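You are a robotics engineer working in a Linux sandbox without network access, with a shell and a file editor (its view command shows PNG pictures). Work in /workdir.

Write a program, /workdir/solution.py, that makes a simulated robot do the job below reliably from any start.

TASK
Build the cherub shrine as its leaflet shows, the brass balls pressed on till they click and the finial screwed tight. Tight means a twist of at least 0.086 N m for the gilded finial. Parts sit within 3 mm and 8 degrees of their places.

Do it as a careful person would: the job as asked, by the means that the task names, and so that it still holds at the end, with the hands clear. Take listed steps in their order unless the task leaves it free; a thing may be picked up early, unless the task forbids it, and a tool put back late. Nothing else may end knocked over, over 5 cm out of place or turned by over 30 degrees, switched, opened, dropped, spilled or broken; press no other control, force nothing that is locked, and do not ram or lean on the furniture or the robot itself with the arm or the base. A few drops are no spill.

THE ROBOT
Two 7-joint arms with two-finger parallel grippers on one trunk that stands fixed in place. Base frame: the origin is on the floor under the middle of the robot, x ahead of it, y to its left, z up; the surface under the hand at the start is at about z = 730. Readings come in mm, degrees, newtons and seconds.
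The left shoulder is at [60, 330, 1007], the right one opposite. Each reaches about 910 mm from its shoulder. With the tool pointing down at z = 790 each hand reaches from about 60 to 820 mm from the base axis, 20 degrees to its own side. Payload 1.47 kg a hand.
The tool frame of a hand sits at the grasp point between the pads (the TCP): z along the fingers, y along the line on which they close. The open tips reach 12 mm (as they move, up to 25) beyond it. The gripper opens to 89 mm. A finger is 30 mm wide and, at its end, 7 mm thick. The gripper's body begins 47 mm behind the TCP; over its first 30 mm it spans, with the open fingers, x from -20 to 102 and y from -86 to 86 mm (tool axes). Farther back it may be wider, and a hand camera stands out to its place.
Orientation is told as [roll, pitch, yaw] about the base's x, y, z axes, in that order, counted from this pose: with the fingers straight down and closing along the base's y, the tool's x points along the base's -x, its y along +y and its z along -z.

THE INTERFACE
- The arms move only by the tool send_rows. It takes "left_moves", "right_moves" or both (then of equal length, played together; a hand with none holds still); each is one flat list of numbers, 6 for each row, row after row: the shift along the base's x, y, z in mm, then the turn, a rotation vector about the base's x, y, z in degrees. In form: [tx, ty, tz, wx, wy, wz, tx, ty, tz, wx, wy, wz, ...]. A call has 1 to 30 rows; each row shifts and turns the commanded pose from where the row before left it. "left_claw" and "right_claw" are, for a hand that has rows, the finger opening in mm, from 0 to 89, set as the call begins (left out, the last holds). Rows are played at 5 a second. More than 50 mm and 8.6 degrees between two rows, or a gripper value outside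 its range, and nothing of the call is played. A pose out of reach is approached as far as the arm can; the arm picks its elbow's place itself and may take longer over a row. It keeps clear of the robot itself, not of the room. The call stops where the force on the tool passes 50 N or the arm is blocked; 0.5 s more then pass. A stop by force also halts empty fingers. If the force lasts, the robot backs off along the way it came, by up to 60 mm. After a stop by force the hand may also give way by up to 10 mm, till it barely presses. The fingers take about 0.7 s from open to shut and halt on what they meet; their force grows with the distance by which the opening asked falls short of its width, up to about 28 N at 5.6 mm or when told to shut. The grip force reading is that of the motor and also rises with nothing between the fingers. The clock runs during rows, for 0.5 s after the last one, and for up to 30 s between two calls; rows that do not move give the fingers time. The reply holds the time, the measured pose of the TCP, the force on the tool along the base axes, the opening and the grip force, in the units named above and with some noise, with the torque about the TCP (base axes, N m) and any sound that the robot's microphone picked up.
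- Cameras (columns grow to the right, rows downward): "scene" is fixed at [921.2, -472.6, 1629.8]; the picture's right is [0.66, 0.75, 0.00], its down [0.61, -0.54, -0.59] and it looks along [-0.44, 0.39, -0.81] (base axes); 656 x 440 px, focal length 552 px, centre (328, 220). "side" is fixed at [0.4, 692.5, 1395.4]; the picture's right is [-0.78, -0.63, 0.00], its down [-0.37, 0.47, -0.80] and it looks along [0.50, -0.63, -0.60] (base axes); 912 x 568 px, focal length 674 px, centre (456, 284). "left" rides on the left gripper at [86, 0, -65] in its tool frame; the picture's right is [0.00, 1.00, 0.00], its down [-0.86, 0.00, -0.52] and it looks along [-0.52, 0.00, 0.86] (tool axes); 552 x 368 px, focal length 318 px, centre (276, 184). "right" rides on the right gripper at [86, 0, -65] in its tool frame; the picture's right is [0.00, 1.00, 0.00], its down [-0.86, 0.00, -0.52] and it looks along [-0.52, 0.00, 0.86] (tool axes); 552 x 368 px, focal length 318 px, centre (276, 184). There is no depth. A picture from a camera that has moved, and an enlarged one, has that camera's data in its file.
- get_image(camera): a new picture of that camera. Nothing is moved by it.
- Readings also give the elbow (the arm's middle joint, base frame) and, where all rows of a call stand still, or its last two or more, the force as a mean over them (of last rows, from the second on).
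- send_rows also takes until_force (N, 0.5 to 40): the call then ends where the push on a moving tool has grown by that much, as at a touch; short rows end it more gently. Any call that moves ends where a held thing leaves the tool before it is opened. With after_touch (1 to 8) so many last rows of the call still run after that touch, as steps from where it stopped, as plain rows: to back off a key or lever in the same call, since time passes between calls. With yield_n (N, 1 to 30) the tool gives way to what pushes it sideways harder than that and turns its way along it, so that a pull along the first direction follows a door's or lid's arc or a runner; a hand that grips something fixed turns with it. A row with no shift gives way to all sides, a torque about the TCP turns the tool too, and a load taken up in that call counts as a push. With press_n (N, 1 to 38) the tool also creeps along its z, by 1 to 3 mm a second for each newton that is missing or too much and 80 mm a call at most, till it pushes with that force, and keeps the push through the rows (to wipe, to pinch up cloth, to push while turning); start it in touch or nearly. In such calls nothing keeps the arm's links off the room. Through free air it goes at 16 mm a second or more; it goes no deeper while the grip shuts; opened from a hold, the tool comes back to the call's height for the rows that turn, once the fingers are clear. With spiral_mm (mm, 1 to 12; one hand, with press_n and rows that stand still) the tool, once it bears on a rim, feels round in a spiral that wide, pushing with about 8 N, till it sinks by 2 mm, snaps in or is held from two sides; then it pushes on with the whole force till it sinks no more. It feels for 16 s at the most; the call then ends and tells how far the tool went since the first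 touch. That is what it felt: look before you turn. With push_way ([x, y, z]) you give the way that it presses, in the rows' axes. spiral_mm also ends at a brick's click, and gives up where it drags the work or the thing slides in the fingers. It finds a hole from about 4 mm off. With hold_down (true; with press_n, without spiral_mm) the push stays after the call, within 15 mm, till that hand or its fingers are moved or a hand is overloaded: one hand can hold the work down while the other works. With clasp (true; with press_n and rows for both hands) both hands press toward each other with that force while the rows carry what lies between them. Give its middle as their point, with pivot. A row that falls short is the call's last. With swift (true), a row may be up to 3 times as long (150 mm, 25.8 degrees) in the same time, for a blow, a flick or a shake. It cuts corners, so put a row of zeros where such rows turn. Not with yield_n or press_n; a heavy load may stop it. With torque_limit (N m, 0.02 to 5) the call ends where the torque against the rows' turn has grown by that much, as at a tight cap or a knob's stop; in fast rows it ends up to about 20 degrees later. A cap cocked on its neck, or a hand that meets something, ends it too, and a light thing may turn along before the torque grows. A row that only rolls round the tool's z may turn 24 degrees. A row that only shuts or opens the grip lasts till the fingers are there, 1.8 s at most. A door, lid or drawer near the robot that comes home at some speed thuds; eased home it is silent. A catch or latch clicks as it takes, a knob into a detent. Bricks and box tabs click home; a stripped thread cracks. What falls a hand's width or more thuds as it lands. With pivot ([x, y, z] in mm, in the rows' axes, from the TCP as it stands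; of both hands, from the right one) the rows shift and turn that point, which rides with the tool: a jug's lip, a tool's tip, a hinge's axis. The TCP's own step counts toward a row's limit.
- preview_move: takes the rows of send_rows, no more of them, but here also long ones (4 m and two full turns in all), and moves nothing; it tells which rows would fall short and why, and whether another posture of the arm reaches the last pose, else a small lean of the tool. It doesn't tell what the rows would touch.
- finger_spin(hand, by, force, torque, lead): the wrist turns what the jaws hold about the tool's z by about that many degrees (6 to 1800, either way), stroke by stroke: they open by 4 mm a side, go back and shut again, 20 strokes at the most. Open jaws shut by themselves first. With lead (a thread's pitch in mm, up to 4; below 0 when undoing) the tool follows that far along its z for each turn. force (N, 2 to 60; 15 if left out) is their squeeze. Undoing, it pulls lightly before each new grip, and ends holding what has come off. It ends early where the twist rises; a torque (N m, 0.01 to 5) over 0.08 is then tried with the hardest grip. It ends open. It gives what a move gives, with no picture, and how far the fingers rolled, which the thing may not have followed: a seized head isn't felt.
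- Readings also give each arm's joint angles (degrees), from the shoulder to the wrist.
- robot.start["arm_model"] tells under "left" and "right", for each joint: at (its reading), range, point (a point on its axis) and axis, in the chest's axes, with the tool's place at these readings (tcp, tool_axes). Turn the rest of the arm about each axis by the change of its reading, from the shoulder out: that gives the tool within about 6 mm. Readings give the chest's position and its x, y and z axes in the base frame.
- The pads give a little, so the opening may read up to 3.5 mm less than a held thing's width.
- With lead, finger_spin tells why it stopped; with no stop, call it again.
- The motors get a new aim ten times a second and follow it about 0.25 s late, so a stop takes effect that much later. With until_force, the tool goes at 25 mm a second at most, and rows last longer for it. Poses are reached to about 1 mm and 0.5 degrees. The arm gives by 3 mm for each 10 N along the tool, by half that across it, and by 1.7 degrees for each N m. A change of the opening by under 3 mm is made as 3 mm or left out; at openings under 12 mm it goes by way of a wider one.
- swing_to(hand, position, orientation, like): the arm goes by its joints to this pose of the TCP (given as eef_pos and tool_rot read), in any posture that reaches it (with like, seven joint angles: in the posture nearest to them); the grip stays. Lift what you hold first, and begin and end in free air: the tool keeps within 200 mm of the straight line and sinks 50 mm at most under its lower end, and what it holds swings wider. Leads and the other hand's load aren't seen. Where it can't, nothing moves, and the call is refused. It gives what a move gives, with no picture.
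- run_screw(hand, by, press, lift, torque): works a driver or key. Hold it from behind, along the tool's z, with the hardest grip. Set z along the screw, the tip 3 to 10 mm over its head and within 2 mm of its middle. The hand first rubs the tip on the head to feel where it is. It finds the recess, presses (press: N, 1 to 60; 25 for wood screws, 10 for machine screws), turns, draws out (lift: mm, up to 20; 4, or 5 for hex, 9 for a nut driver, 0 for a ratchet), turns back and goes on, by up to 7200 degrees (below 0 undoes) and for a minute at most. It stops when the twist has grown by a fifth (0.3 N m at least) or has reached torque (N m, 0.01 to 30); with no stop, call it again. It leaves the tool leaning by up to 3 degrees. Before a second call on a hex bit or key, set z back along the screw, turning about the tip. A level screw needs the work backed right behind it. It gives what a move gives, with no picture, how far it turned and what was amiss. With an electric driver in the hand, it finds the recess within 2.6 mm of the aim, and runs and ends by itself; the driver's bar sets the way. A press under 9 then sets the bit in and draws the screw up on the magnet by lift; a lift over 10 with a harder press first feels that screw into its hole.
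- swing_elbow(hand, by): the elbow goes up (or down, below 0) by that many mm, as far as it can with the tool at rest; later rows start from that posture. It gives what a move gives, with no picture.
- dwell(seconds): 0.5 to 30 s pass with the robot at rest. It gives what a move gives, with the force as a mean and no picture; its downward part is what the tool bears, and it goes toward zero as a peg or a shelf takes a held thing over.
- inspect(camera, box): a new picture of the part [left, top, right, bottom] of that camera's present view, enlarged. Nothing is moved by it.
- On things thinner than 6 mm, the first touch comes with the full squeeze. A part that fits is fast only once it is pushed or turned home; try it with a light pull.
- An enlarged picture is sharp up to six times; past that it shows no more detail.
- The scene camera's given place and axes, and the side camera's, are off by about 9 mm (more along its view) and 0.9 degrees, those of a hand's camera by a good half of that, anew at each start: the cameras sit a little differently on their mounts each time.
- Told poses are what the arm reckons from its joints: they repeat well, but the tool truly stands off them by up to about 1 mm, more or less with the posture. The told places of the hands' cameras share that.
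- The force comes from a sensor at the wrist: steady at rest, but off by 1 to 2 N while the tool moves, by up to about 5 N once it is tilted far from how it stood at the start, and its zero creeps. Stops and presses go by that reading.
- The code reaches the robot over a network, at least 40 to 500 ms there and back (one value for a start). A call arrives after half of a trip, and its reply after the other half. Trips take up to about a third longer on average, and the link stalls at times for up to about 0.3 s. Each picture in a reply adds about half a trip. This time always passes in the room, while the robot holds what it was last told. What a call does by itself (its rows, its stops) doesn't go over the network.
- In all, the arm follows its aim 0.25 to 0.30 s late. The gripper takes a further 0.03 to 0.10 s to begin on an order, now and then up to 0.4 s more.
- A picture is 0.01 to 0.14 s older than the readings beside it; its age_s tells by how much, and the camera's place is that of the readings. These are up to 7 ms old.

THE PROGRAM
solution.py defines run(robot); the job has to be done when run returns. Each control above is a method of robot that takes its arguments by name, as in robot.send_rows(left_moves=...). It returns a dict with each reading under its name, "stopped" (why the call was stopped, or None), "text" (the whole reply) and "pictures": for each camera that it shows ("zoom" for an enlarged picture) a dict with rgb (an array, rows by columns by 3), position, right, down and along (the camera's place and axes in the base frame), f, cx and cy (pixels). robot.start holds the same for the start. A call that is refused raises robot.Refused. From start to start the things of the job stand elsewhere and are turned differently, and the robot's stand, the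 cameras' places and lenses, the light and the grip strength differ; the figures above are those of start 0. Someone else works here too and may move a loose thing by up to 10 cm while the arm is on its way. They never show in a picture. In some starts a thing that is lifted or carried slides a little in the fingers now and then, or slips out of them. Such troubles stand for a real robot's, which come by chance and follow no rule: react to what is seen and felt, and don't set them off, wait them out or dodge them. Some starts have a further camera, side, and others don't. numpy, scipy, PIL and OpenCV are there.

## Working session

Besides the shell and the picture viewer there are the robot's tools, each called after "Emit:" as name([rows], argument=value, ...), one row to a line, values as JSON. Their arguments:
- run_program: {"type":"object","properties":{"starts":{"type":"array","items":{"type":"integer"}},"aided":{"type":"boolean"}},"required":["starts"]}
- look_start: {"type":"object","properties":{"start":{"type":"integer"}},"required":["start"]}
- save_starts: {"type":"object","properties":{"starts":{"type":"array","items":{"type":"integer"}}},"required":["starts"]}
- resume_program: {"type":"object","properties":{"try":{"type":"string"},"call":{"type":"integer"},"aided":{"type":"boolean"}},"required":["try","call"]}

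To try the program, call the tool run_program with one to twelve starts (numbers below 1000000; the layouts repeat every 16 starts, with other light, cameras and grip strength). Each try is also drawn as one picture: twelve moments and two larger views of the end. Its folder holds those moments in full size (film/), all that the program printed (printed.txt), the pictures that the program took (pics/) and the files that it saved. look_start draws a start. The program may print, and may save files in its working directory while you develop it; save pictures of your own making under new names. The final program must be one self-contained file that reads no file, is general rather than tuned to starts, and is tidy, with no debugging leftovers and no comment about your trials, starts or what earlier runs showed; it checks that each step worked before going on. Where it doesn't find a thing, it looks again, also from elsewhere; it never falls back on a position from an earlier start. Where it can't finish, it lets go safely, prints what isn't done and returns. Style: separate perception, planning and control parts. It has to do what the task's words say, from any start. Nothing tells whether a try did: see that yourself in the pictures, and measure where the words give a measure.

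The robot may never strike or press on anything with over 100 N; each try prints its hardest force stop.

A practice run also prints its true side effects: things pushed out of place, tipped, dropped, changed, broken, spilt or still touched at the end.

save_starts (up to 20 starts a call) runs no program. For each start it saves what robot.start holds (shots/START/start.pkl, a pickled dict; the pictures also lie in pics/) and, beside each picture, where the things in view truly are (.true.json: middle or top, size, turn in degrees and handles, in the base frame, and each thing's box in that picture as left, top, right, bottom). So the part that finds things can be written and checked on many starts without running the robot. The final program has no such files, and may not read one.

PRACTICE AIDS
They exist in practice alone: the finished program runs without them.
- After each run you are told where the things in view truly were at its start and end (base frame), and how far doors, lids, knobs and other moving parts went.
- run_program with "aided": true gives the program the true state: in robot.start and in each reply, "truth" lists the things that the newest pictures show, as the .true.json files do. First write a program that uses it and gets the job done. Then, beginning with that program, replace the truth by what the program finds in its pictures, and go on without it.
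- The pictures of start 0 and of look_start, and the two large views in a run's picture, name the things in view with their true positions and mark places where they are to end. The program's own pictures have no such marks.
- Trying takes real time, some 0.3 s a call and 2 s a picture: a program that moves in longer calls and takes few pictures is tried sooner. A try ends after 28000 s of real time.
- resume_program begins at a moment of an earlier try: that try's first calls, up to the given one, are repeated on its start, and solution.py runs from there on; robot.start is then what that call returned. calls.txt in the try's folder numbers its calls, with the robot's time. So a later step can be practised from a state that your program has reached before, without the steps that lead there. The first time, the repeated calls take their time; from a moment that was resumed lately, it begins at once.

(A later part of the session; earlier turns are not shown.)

View /workdir/runs/056_start117/film.png

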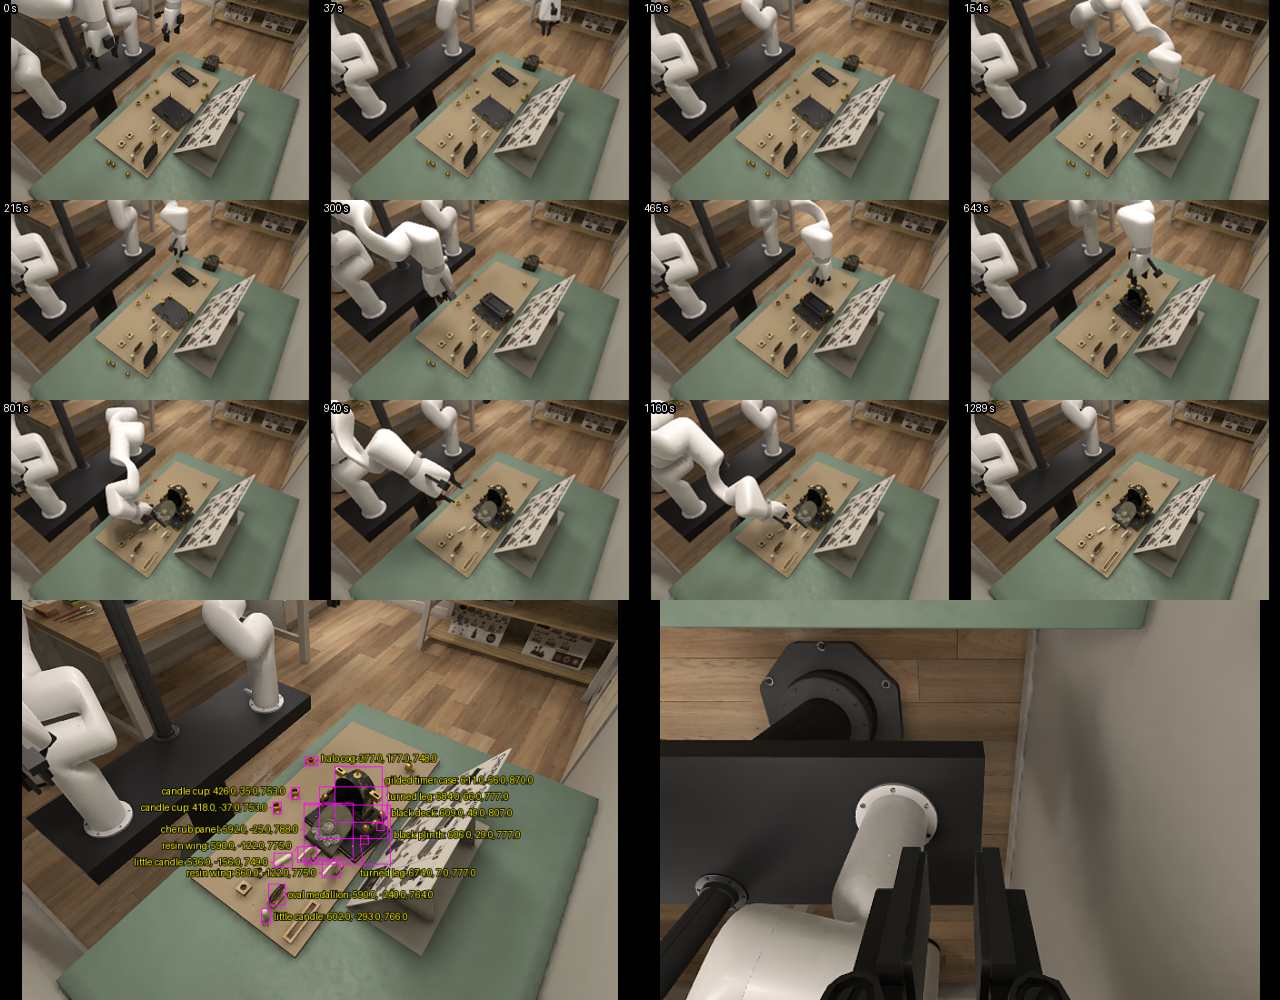

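```bash
cd /workdir; sed -n '420,520p' runs/056_start117/calls.txt | awk '{printf "%s:%s ", $1, substr($4,1,7)}'; echo; ls runs/056_start117/pics | grep png | tr '\n' ' ' | cut -c1-4000
```

```text
420:dwell 421:send_ro 422:get_ima 423:swing_t 424:dwell 425:send_ro 426:get_ima 427:swing_t 428:dwell 429:send_ro 430:get_ima 431:swing_t 432:dwell 433:inspect 434:swing_t 435:dwell 436:inspect 437:swing_t 438:dwell 439:inspect 440:send_ro 441:swing_t 442:swing_t 443:swing_t 444:dwell 445:inspect 446:send_ro 447:send_ro 448:send_ro 449:send_ro 450:send_ro 451:send_ro 452:swing_t 453:dwell 454:send_ro 455:get_ima 456:swing_t 457:dwell 458:send_ro 459:get_ima 460:swing_t 461:dwell 462:send_ro 463:get_ima 464:swing_t 465:dwell 466:inspect 467:swing_t 468:dwell 469:inspect 470:swing_t 471:dwell 472:inspect 473:swing_t 474:swing_t 475:dwell 476:send_ro 477:inspect 478:send_ro 479:send_ro 480:send_ro 481:send_ro 482:send_ro 483:send_ro 484:swing_t 485:dwell 486:send_ro 487:get_ima 488:swing_t 489:dwell 490:send_ro 491:get_ima 492:swing_t 493:dwell 494:send_ro 495:get_ima 496:swing_t 497:dwell 498:inspect 499:swing_t 500:dwell 501:inspect 502:swing_t 503:swing_t 504:swing_t 505:dwell 506:inspect 507:swing_t 508:dwell 509:send_ro 510:inspect 511:send_ro 512:send_ro 513:send_ro 514:send_ro 515:send_ro 516:send_ro 517:swing_t 518:dwell 519:send_ro 520:get_ima 
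000_left.png 000_right.png 000_scene.png 000_side.png 004_zoom.png 007_zoom.png 008_left.png 010_zoom.png 012_zoom.png 013_right.png 017_left.png 021_right.png 026_zoom.png 027_zoom.png 028_zoom.png 029_zoom.png 033_zoom.png 034_zoom.png 035_zoom.png 036_zoom.png 040_zoom.png 041_zoom.png 042_zoom.png 043_zoom.png 046_zoom.png 047_zoom.png 048_zoom.png 049_zoom.png 053_zoom.png 054_zoom.png 055_zoom.png 056_zoom.png 060_zoom.png 061_zoom.png 062_zoom.png 063_zoom.png 067_zoom.png 068_zoom.png 069_zoom.png 070_zoom.png 074_zoom.png 075_zoom.png 076_zoom.png 077_zoom.png 081_zoom.png 085_zoom.png 091_zoom.png 097_zoom.png 107_left.png 108_zoom.png 112_zoom.png 119_zoom.png 123_zoom.png 131_left.png 132_zoom.png 136_zoom.png 143_zoom.png 146_zoom.png 155_left.png 156_zoom.png 159_zoom.png 168_zoom.png 171_zoom.png 180_left.png 181_zoom.png 184_zoom.png 190_zoom.png 194_zoom.png 203_left.png 204_zoom.png 207_zoom.png 218_zoom.png 224_zoom.png 233_right.png 234_zoom.png 237_zoom.png 252_zoom.png 261_right.png 262_zoom.png 266_zoom.png 282_zoom.png 290_right.png 291_zoom.png 294_zoom.png 310_zoom.png 318_zoom.png 329_zoom.png 338_left.png 339_zoom.png 342_zoom.png 358_zoom.png 369_left.png 374_left.png 378_left.png 381_zoom.png 384_zoom.png 387_zoom.png 391_zoom.png 401_zoom.png 406_zoom.png 415_zoom.png 425_zoom.png 429_left.png 430_zoom.png 431_zoom.png 436_zoom.png 443_zoom.png 449_zoom.png 459_zoom.png 469_right.png 473_right.png 477_right.png 480_zoom.png 483_zoom.png 486_zoom.png 493_zoom.png 503_left.png 507_left.png 511_left.png 515_zoom.png 518_zoom.png 521_zoom.png 526_zoom.png 537_left.png 541_left.png 545_left.png 548_zoom.png 551_zoom.png 557_zoom.png 561_zoom.png 571_right.png 575_right.png 579_right.png 583_zoom.png 586_zoom.png 590_zoom.png 594_zoom.png 604_right.png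 608_right.png 613_right.png 616_zoom.png 619_zoom.png 622_zoom.png 626_zoom.png 636_right.png 641_right.png 645_right.png 648_zoom.png 651_zoom.png 655_zoom.png 659_zoom.png 670_right.png 674_right.png 678_right.png 681_zoom.png 684_zoom.png 688_zoom.png 692_zoom.png 703_right.png 707_right.png 711_right.png 714_zoom.png 717_zoom.png 720_zoom.png 724_zoom.png 735_right.png 739_right.png 743_right.png 746_zoom.png 749_zoom.png 752_zoom.png 756_zoom.png 767_right.png 771_right.png 775_right.png 778_zoom.png 781_zoom.png 785_zoom.png 792_zoom.png 
```

```bash
cd /workdir; md5sum solution.py bak/final_056.py; ls; wc -l src/*.py
```

```text
c88bff79195ea405d801374dad8b8f2d  solution.py
c88bff79195ea405d801374dad8b8f2d  bak/final_056.py
bak
dev
pics
runs
shots
solution.py
src
start0
    24 src/00_head.py
   289 src/10_geometry.py
   243 src/20_kit.py
   176 src/30_fit.py
   275 src/35_find.py
   192 src/37_tumble.py
   261 src/40_scene.py
   150 src/50_arm.py
   418 src/55_grasp.py
   103 src/58_route.py
   227 src/70_hand.py
   200 src/75_look.py
   460 src/80_job.py
  3018 total
```

```bash
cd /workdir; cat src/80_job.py
```

```text
# ---------------------------------------------------------------------------
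# Control: taking and seating the parts, and the job as a whole
# ---------------------------------------------------------------------------

HOVER = 3.0
ENTERED = {step.kind: 0.35 * step.kind.engagement for step in STEPS} | {BALL: 4.5, WING: 9, FINIAL: 8.5}
LEAST_LEAD = {BALL: -0.08, CUP: -0.08, DECK: -0.08, CANDLE: 0.05}  # In support, over the same part reversed.
PRESSES = (27, 38, 38, 38)
TIGHTENING = 0.11
THREAD_TURNS = 6  # Of 1 mm each.
MOST_SETBACKS = 10


class Builder(Workplace):
    """Carries out the leaflet's steps.

    `setbacks` counts those of the present step, and `unchecked` is its part while that has been
    let go in its seat but hasn't been seen to sit there.
    """

    def __init__(self, robot):
        super().__init__(robot)
        self.setbacks, self.unchecked, self.faults = 0, None, []

    def planner(self, part, holder=None, seat=None):
        planner = Planner(self.scene, list(self.hands), part.kind, seat)
        if holder:
            planner.holding(holder.arm, part, replace(holder.grasp, tool=inverse(holder.held.pose)))
        return planner

    def pick(self, hand, move):
        """Makes sure from close by how a part lies, takes it and lifts it."""
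        thing, scene, name = move.thing, self.scene, move.thing.kind.name
        hand.set_gap(min(hand.gap, move.grasp.opening))
        self.go(hand, hand.beside(move.pick, back=STANDOFF))
        hand.set_gap(move.grasp.opening)
        view, hiders = hand.close_up(thing.corners), scene.hiders([thing])
        seen, result = recognise([thing], [view], hiders, 2)
        if seen.support < 0.3 and result.extent > thing.shape.radius:
            raise Setback(f"the {name} isn't where it was", thing)
        if thing.kind in LEAST_LEAD and thing not in self.studied:
            rival, _ = recognise([seen.reversed()], [view], hiders, 2)
            if seen.support < max(rival.support + LEAST_LEAD[thing.kind], 0.5 * (thing.kind is BALL)):
                raise Setback(f"the {name} needed a closer look", None if self.study(thing) else thing)
        tool = min(equivalents(seen) @ move.grasp.tool, key=lambda tool: length(turn_between(tool, move.pick)))
        hand.take(seen, move.grasp, tool, lost=thing)
        scene.loose.remove(thing)
        dangling = move.grasp.rough or move.grasp.cost >= MAKESHIFT
        self.lift(hand, scene.sunk(seen), further=dangling * seen.shape.radius)

    def lift(self, hand, sunk=0, further=0):
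        tool = hand.tool
        hand.slide(shift(z=sunk + 3) @ tool, hand.beside(tool, up=sunk + LIFT + further), pace=7)

    def check_hold(self, hand):
        """Measures how the part sits between the fingers."""
        view = hand.close_up(hand.part.corners).from_tool(hand.mount, fingers(hand.gap))
        result = fit_slid(hand.held, view, hand.gap, anyhow=self.setbacks % 2)
        if result.support > 0.25:
            hand.held = hand.held.at(result.pose)

    def check_face(self, hand):
        """Has the other hand measure the hold on a flat part, or on a large one that has given trouble."""
        if edge_on(hand.held) or self.setbacks and hand.held.kind in LARGE:
            with suppress(NoWay):
                view = self.show(hand)
                result = fit_face(hand.held, view, hand.gap)
                held = hand.held.at(result.pose) if result.support > 0.25 else hand.held
                hand.held = rightly_facing([held, held.at(held.pose @ shift(y=3.4) @ turn(z=180))], [view], ())[0]
                if hand.held is not held:
                    raise Setback(f"the {held.kind.name} faces the other way")

    def set_down(self, hand, move):
        """Leaves the part in the hand at a move's goal."""
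        self.check_face(hand)
        self.go(hand, hand.beside(move.place, up=STAND_DEPTH + LIFT))
        self.check_hold(hand)
        above = shift(z=6) @ tool_for(hand.held, move.goal.at(move.place @ inverse(move.grasp.tool)), move.place)
        if self.scene.room(above, load_balls(hand.gap)) < 0:
            above = shift(z=6) @ move.place
        hand.slide(above, until_force=8)
        hand.must_be_at(above)
        hand.lower(9, 2.5)
        self.scene.loose.append(move.goal)
        hand.let_go()
        hand.back_off()

    def hand_over(self, giver, move):
        """Holds the part up for the other hand to take."""
        taker = self.other(giver)
        self.check_face(giver)
        self.go(giver, move.place)
        self.check_hold(giver)
        if not giver.part.is_like(move.goal):
            raise Setback(f"the {giver.held.kind.name} has turned in the fingers")
        taker.set_gap(move.taken.opening + 10)
        self.travel(taker, giver.part.pose @ move.taken.tool @ shift(z=-HANDOVER_STANDOFF))
        taker.settle()
        part = giver.part
        views = [hand.close_up(part.corners) for hand in (giver, taker)]
        for view in views:
            view.hiders = fingers(giver.gap, giver.tool) + fingers(taker.gap, taker.tool)
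        part = part.at(fit(part, views, [2, 2, 2, 5, 5, 5], 4).pose)
        taker.take(part, move.taken, part.pose @ move.taken.tool)
        giver.let_go()
        giver.slide(giver.beside(giver.tool, back=HANDOVER_STANDOFF))

    def vantage(self, hand, above, step):
        """A pose that shows the shrine well, and the foot of a dark part against the bright board."""
        scene, rated = self.scene, []
        hosts = [scene.shrine[number] for number in {0, step.host} if not STEPS[number].kind.round]
        for tool in vantages(hand.arm, above, load_balls(hand.gap, hand.held), self.obstacles(hand)):
            view = hand.view_at(tool, hand.lens)
            merit = 1
            if step.kind in (CASE, PANEL, MEDALLION):
                foot = np.unique(transform(tool, hand.held.foot), axis=0)
                foot = foot[length(foot - view.eye).argsort()[:2]]
                foot = np.linspace(*foot, 5)
                backdrop = np.linspace(foot, view.on_level(view.project(foot), LEVELS[1]), 15).reshape(-1, 3)
                merit = 0.5 + distance_to([scene.leaflet, *scene.shrine], backdrop).min() / 20
            merit = min(merit, *[firmness(host, view, scene.hiders([host]), above[:3, 3]) / 15 for host in hosts])
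            if merit >= 1:
                return tool
            rated.append((merit, tool))
        return max(rated, key=lambda pair: pair[0])[1]

    def aim(self, hand, step, near):
        """Measures the part and its seat, and brings the one close above the other."""
        scene, kind = self.scene, step.kind
        self.check_face(hand)
        self.go(hand, self.vantage(hand, hand.beside(near, up=kind.engagement + LIFT), step))
        views = [hand.view()]
        if not scene.follow_host(0, views, (1, 4)):
            raise Setback("the shrine isn't where it was", scene.shrine[0])
        self.check_hold(hand)
        if step.host:
            views.append(hand.close_up(scene.seat(step).foot + kind.engagement * UP, 40))
            scene.follow_host(step.host, views, (1, 3))
        home = tool_for(hand.held, scene.target(step), near)
        if scene.room(shift(z=kind.engagement + HOVER) @ home, load_balls(hand.gap)) < 0:
            raise Setback(f"the {kind.name} has slid too far in the fingers")
        if length(hand.way_to(hand.beside(home, up=kind.engagement + LIFT))[:3]) > 20:
            self.travel(hand, hand.beside(home, up=kind.engagement + LIFT))
        hand.slide(shift(z=kind.engagement + 9) @ home, pace=8)
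        hand.settle()
        close = hand.close_up(np.r_[hand.part.foot, scene.seat(step).foot + kind.engagement * UP], 30)
        close.doubt = 0
        hold = fit_held(hand.held, close.from_tool(hand.mount, fingers(hand.gap)), hand.gap, 0.3)
        hand.held = hand.held.at(hold.pose)
        scene.follow_host(step.host, [*views, close], (0.6,))

    def peck(self, hand, home, rub=False):
        """Lowers the part till it touches, lets a chamfer guide it, and gives its height over its seat.

        If it hasn't entered, it is lifted again.
        """
        kind = hand.held.kind

        def height():
            return -hand.way_to(home)[2]

        hand.lower(height() + 1.5, 7 if kind.round else 3)
        landing = height()
        if landing > ENTERED[kind] if kind.round else 2.5 < landing < kind.engagement - 3.5:
            hand.push_down(5, rows=5, give=1)
            if ENTERED[kind] < height() < landing - 1.5:
                hand.lower(height() + 1.5, 7)
        if rub and height() > ENTERED[kind]:
            hand.feel_round()
        landing = height()
        if landing >= ENTERED[kind]:
            hand.slide(shift(z=max(kind.engagement - landing, 0) + HOVER + 1) @ hand.tool, pace=3)
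        return landing

    def insert(self, hand, home):
        """Lowers the part into its seat, trying further and further aside whenever it lands on the rim.

        The deck, which sits firmly in the fingers, is at last rubbed round on its rods. Tells whether the part is in.
        """
        kind = hand.held.kind
        axes = (home @ hand.held.pose)[:2, :2] * (1, 1.8 if kind in (PANEL, MEDALLION) else 1)
        eye, foot = (hand.tool @ hand.mount)[:3, 3], hand.part.foot
        sight = foot[length(foot - eye).argmin()] - eye
        flat = edge_on(hand.held)
        correction, asides = np.zeros(2), 3 if flat or kind in LARGE else 7
        numbers = (0, 0, *(np.arange(asides) + asides * self.setbacks) % 21 + 1, 0)
        for count, number in enumerate(numbers, 1):
            aside = 0.45 * np.sqrt(number) * np.exp(2.4j * number)
            offset = correction + axes @ (aside.real, aside.imag)
            hand.align(shift(*offset, kind.engagement + HOVER) @ home)
            height = self.peck(hand, home, rub=count == len(numbers) and kind is DECK)
            if height < ENTERED[kind]:
                return True
            if not flat:  # One camera can't tell distances well, so a miss in height is one along its line of sight.
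                correction = np.clip(height - kind.engagement, -4 if kind.round else -1, 4) * sight[:2] / sight[2]
        return False

    def insert_by_corner(self, hand, home, side):
        """Dips a front corner of the case into its recess, draws it against both walls and rights it there.

        Tells whether the case is in.
        """
        seat = home @ hand.held.pose
        outward, tilt = seat[:3, :3] @ (side, -0.5, 0), seat[:3, :3] @ (4, 2.5 * side, 0)
        corner = transform(seat, (48 * side, -25, 0))

        def pose(out, height, lean):
            return shift(*out * outward + height * UP) @ turned(home, lean * tilt, corner)

        hand.slide(pose(-3, CASE.engagement + HOVER, 1), pace=5)
        hand.lower(HOVER + 6, 2)
        height = (hand.tool - pose(0, 0, 1))[2, 3] + 0.5
        hand.slide(*[pose(3, height, lean) for lean in (1, 0.7, 0.35, 0)], pose(2, height, 0), pace=1.5, until_force=9)
        return self.peck(hand, home) < ENTERED[CASE]

    def press_on(self, hand, ball):
        """Presses a ball down with the shut fingertips, harder each time, and tells whether it has clicked."""
        tool = hand.tool
        touching = shift(*ball.middle - transform(tool, (tip_reach(0) + 10) * UP)) @ tool
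        hand.slide(tool @ shift(z=-20), shift(z=3) @ touching, pace=8)
        hand.set_gap(0)
        for force in PRESSES:
            hand.push_down(force)
            if length(hand.way_to(touching)[:2]) > 7:  # The fingertips are sliding off.
                break
            hand.push_down(1)
            sounds = " ".join(hand.link.heard)
            if sounds.rfind("snap") > sounds.rfind("pop"):
                return True
        return False

    def screw_on(self, hand, shoulder):
        """Spins the finial down onto its shoulder and tells whether it has come tight.

        The fingers creep upward as they work, so they are set straight round it time and again.
        If it binds early, it is started anew.
        """
        turns = 0
        for _ in range(12):
            tool = turned(hand.tool, turn_onto(hand.tool[:3, 2], -UP))
            tool[:3, 3] = shoulder + (tip_reach(hand.grasp.width) + max(THREAD_TURNS - turns, 0)) * UP
            hand.set_gap(max(hand.gap, hand.grasp.opening))
            hand.slide(tool, pace=3, until_force=6)
            reply = hand.link.call("finger_spin", hand=hand.side, by=800, torque=TIGHTENING, lead=1)
            turns += reply["fingers rolled"] / 360
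            if "torque asked for" in (reply["stopped"] or ""):
                if turns > THREAD_TURNS / 2:
                    return True
                hand.link.call("finger_spin", hand=hand.side, by=-360 * turns - 90, lead=-1)
                turns = 0
        return False

    def seat(self, hand, step, near):
        """Puts the part in the hand into its seat and makes it fast if it is meant to be."""
        scene, kind = self.scene, step.kind
        self.aim(hand, step, near)
        free_force = hand.reading("force")
        hand.link.heard.clear()
        home = tool_for(hand.held, scene.target(step), near)
        if kind is CASE:
            entered = any(self.insert_by_corner(hand, home, side) for side in SIDES)
        else:
            entered = self.insert(hand, home)
        if not entered:
            raise Setback(f"the {kind.name} doesn't go into its seat")
        hand.ease(free_force)
        part = hand.part
        self.unchecked, seat = part, scene.seat(step, part)
        hand.let_go()
        tight = kind is FINIAL and self.screw_on(hand, np.r_[part.middle[:2], seat.pose[2, 3]])
        clicked = kind is BALL and self.press_on(hand, part)
        hand.back_off()
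        if tight or clicked:
            self.accept(seat)
        elif kind not in (BALL, FINIAL) and (seen := scene.glance_at(seat, hand.close_up(seat.corners))):
            self.accept(seen)

    def check_seat(self, step):
        """Looks from all round at the part that has been let go in its seat."""
        scene, kind, seat = self.scene, step.kind, self.scene.seat(step)
        views = self.look_round(seat.middle, 190 + 1.5 * seat.shape.radius)
        for host in sorted({0, step.host}):
            scene.follow_host(host, views, (1, 4))
        seat, self.unchecked = scene.seat(step, self.unchecked), None
        part = scene.examine(seat, views)
        if part.support < 0.3:
            raise Setback(f"the {kind.name} isn't in its seat", seat)
        if length(part.middle - seat.middle) > (1.8 if kind is BALL else 3.5) or part.angle_to(seat.pose) > 7:
            scene.loose.append(part)
            raise Setback(f"the {kind.name} hasn't gone home")
        if kind is FINIAL:
            self.faults.append("tightening the finial")
        self.accept(part)

    def accept(self, part):
        self.scene.shrine.append(part)
        self.setbacks, self.unchecked = 0, None

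    def lay_down(self, hand):
        """Lowers the part in the hand onto a free place, anyhow, and gives it as it was let go."""
        tool = self.planner(hand.part, hand).laying(hand.arm, hand.tool, hand.held)
        if tool is None:
            raise Setback(f"there is no room to put the {hand.held.kind.name} down")
        self.go(hand, hand.beside(tool, up=STAND_DEPTH + LIFT))
        hand.slide(shift(z=15) @ tool, pace=8, until_force=4)
        hand.lower(25, 2.5)
        part = hand.part
        hand.let_go()
        hand.back_off()
        return part

    def put_aside(self, hand):
        """Gets rid of the part in the hand, if possible so that it stays as it is set down, and gives it."""
        part = hand.part
        move = self.planner(part, hand).move_aside(part, {STANDING, *part.kind.rests} - {ON_ITS_TIP, UPENDED})
        if np.isinf(move.cost):
            return self.lay_down(hand)
        self.set_down(hand, move)
        return move.goal

    def drag(self, hand, move):
        """Draws a part along under the shut fingertips, and gives it as it should lie then."""
        hand.set_gap(0)
        self.go(hand, hand.beside(move.pick, back=STANDOFF))
        hand.slide(move.pick @ shift(z=-20), shift(z=3) @ move.pick, pace=6, until_force=6)
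        hand.lower(15, 2)
        self.scene.loose.remove(move.thing)
        hand.slide(move.place @ inverse(move.pick) @ hand.tool, pace=3.5, press_n=5, push_way=[0, 0, -1])
        self.lift(hand)
        return move.goal

    def make_way(self, part, holder):
        """Moves a part that has no way to its seat into the open, and gives it to be looked at anew."""
        if any(arm.shunned for arm in self.hands):
            for arm in self.hands:
                arm.shunned.clear()
        elif holder:
            return self.put_aside(holder)
        elif part in self.studied:
            planner = self.planner(part)
            pick, drag = planner.rough_pick(part), planner.drag(part)
            awkward = part.kind in (*FLAT, CANDLE) or np.isinf(pick.cost) or self.setbacks > 3
            if awkward and np.isfinite(drag.cost):
                return self.drag(self.hands[drag.arm], drag)
            if np.isfinite(pick.cost):
                self.pick(self.hands[pick.arm], pick)
                return self.lay_down(self.hands[pick.arm])
        return None if holder else part

    def secure(self, part):
        """Stands a part up on a free place, and tells whether there was a way to."""
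        move = self.planner(part).move_aside(part, [STANDING])
        if np.isfinite(move.cost):
            self.pick(self.hands[move.arm], move)
            self.set_down(self.hands[move.arm], move)
        return np.isfinite(move.cost)

    def advance(self, step, parts, holder=None):
        """Brings one of the parts into the step's seat, or one move nearer to it."""
        scene = self.scene
        if step.kind is WING and len(parts) == 2 and not self.surplus()[WING]:
            parts = [one_of_pair(scene, list(self.hands), parts)]
        planner = self.planner(parts[0], holder, scene.target(step))
        move = planner.first_move(parts)
        if np.isinf(move.cost):
            part = parts[self.setbacks % len(parts)]
            raise Setback(f"there was no way to bring the {step.kind.name} to its seat", self.make_way(part, holder))
        hand = self.hands[move.arm]
        if not holder:
            self.pick(hand, move)
        if move.goal is planner.seat:
            self.seat(hand, step, move.place)
        elif move.taken:
            self.hand_over(hand, move)
        else:
            self.set_down(hand, move)

    def do(self, step):
        """Does what is next for a step."""
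        if self.unchecked:
            return self.check_seat(step)
        for hand in self.hands.values():
            if hand.held:
                return self.advance(step, [hand.part], hand) if hand.held.kind is step.kind else self.put_aside(hand)
        for kind in self.missing(LARGE):
            return self.hunt(kind)
        loose = self.scene.loose
        unclear = [part for part in loose if part.kind is BALL and not part.upright and part not in self.studied]
        if any(self.secure(part) for part in self.scene.at_the_brink() if part not in unclear):
            return None
        if unclear:
            return self.study(unclear[0]) or self.find_again(unclear[0])
        parts = [part for part in loose if part.kind is step.kind]
        return self.advance(step, parts) if parts else self.hunt(step.kind)

    def get_clear(self, lost=None):
        """Takes a hand that is in among the things back into free air."""
        for hand in self.hands.values():
            other = self.other(hand)
            further = [thing for thing in (lost, other.held and other.part) if thing]
            if self.scene.room(hand.tool, load_balls(hand.gap, hand.held), further) < 12:
                if hand.held:
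                    self.lift(hand)
                else:
                    hand.set_gap(hand.gap + 8)
                    hand.back_off()

    def recover(self, setback):
        """Gets ready to go on after a setback. A part that keeps giving trouble is put down and looked at anew."""
        self.get_clear(setback.lost)
        if setback.lost:
            self.find_again(setback.lost)
        elif isinstance(setback, Bump):
            self.survey(ROUND_THE_BOARD, SURVEY_DISTANCES[0])
        for hand in self.hands.values():
            if hand.held and STANDING in hand.held.kind.rests and self.setbacks % 3 == 0:
                self.find_again(self.put_aside(hand))

    def build(self):
        """Goes through the steps till all are done or one has been tried too often."""
        setback = None
        while (done := len(self.scene.shrine)) < len(STEPS):
            try:
                if setback:
                    self.recover(setback)
                setback = None
                self.do(STEPS[done])
            except Setback as trouble:
                print(f"Step {done}: {trouble}.")
                setback, self.setbacks = trouble, self.setbacks + 1
                if self.setbacks > MOST_SETBACKS or self.vain_hunts == len(SURVEY_DISTANCES):
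                    return

    def finish(self):
        """Empties the hands and takes them away."""
        for _ in range(4):
            try:
                self.get_clear()
                for hand in sorted(self.hands.values(), key=lambda hand: not hand.held):
                    if hand.held:
                        self.put_aside(hand)
                    self.park(hand)
                return
            except Setback as trouble:
                print(f"While finishing: {trouble}.")


def run(robot):
    builder = Builder(robot)
    try:
        builder.get_ready()
        builder.build()
    except Exception as trouble:  # Whatever has stopped the work, the hands still have to be emptied.
        print(f"Stopped: {trouble!r}.")
    done = 0
    if builder.scene:
        builder.finish()
        done = len(builder.scene.shrine)
    undone = builder.faults + [f"seating the {step.kind.name}" for step in STEPS[max(done, 1):]]
    print(f"Not done: {', '.join(undone)}." if undone else "The shrine is built.")
```

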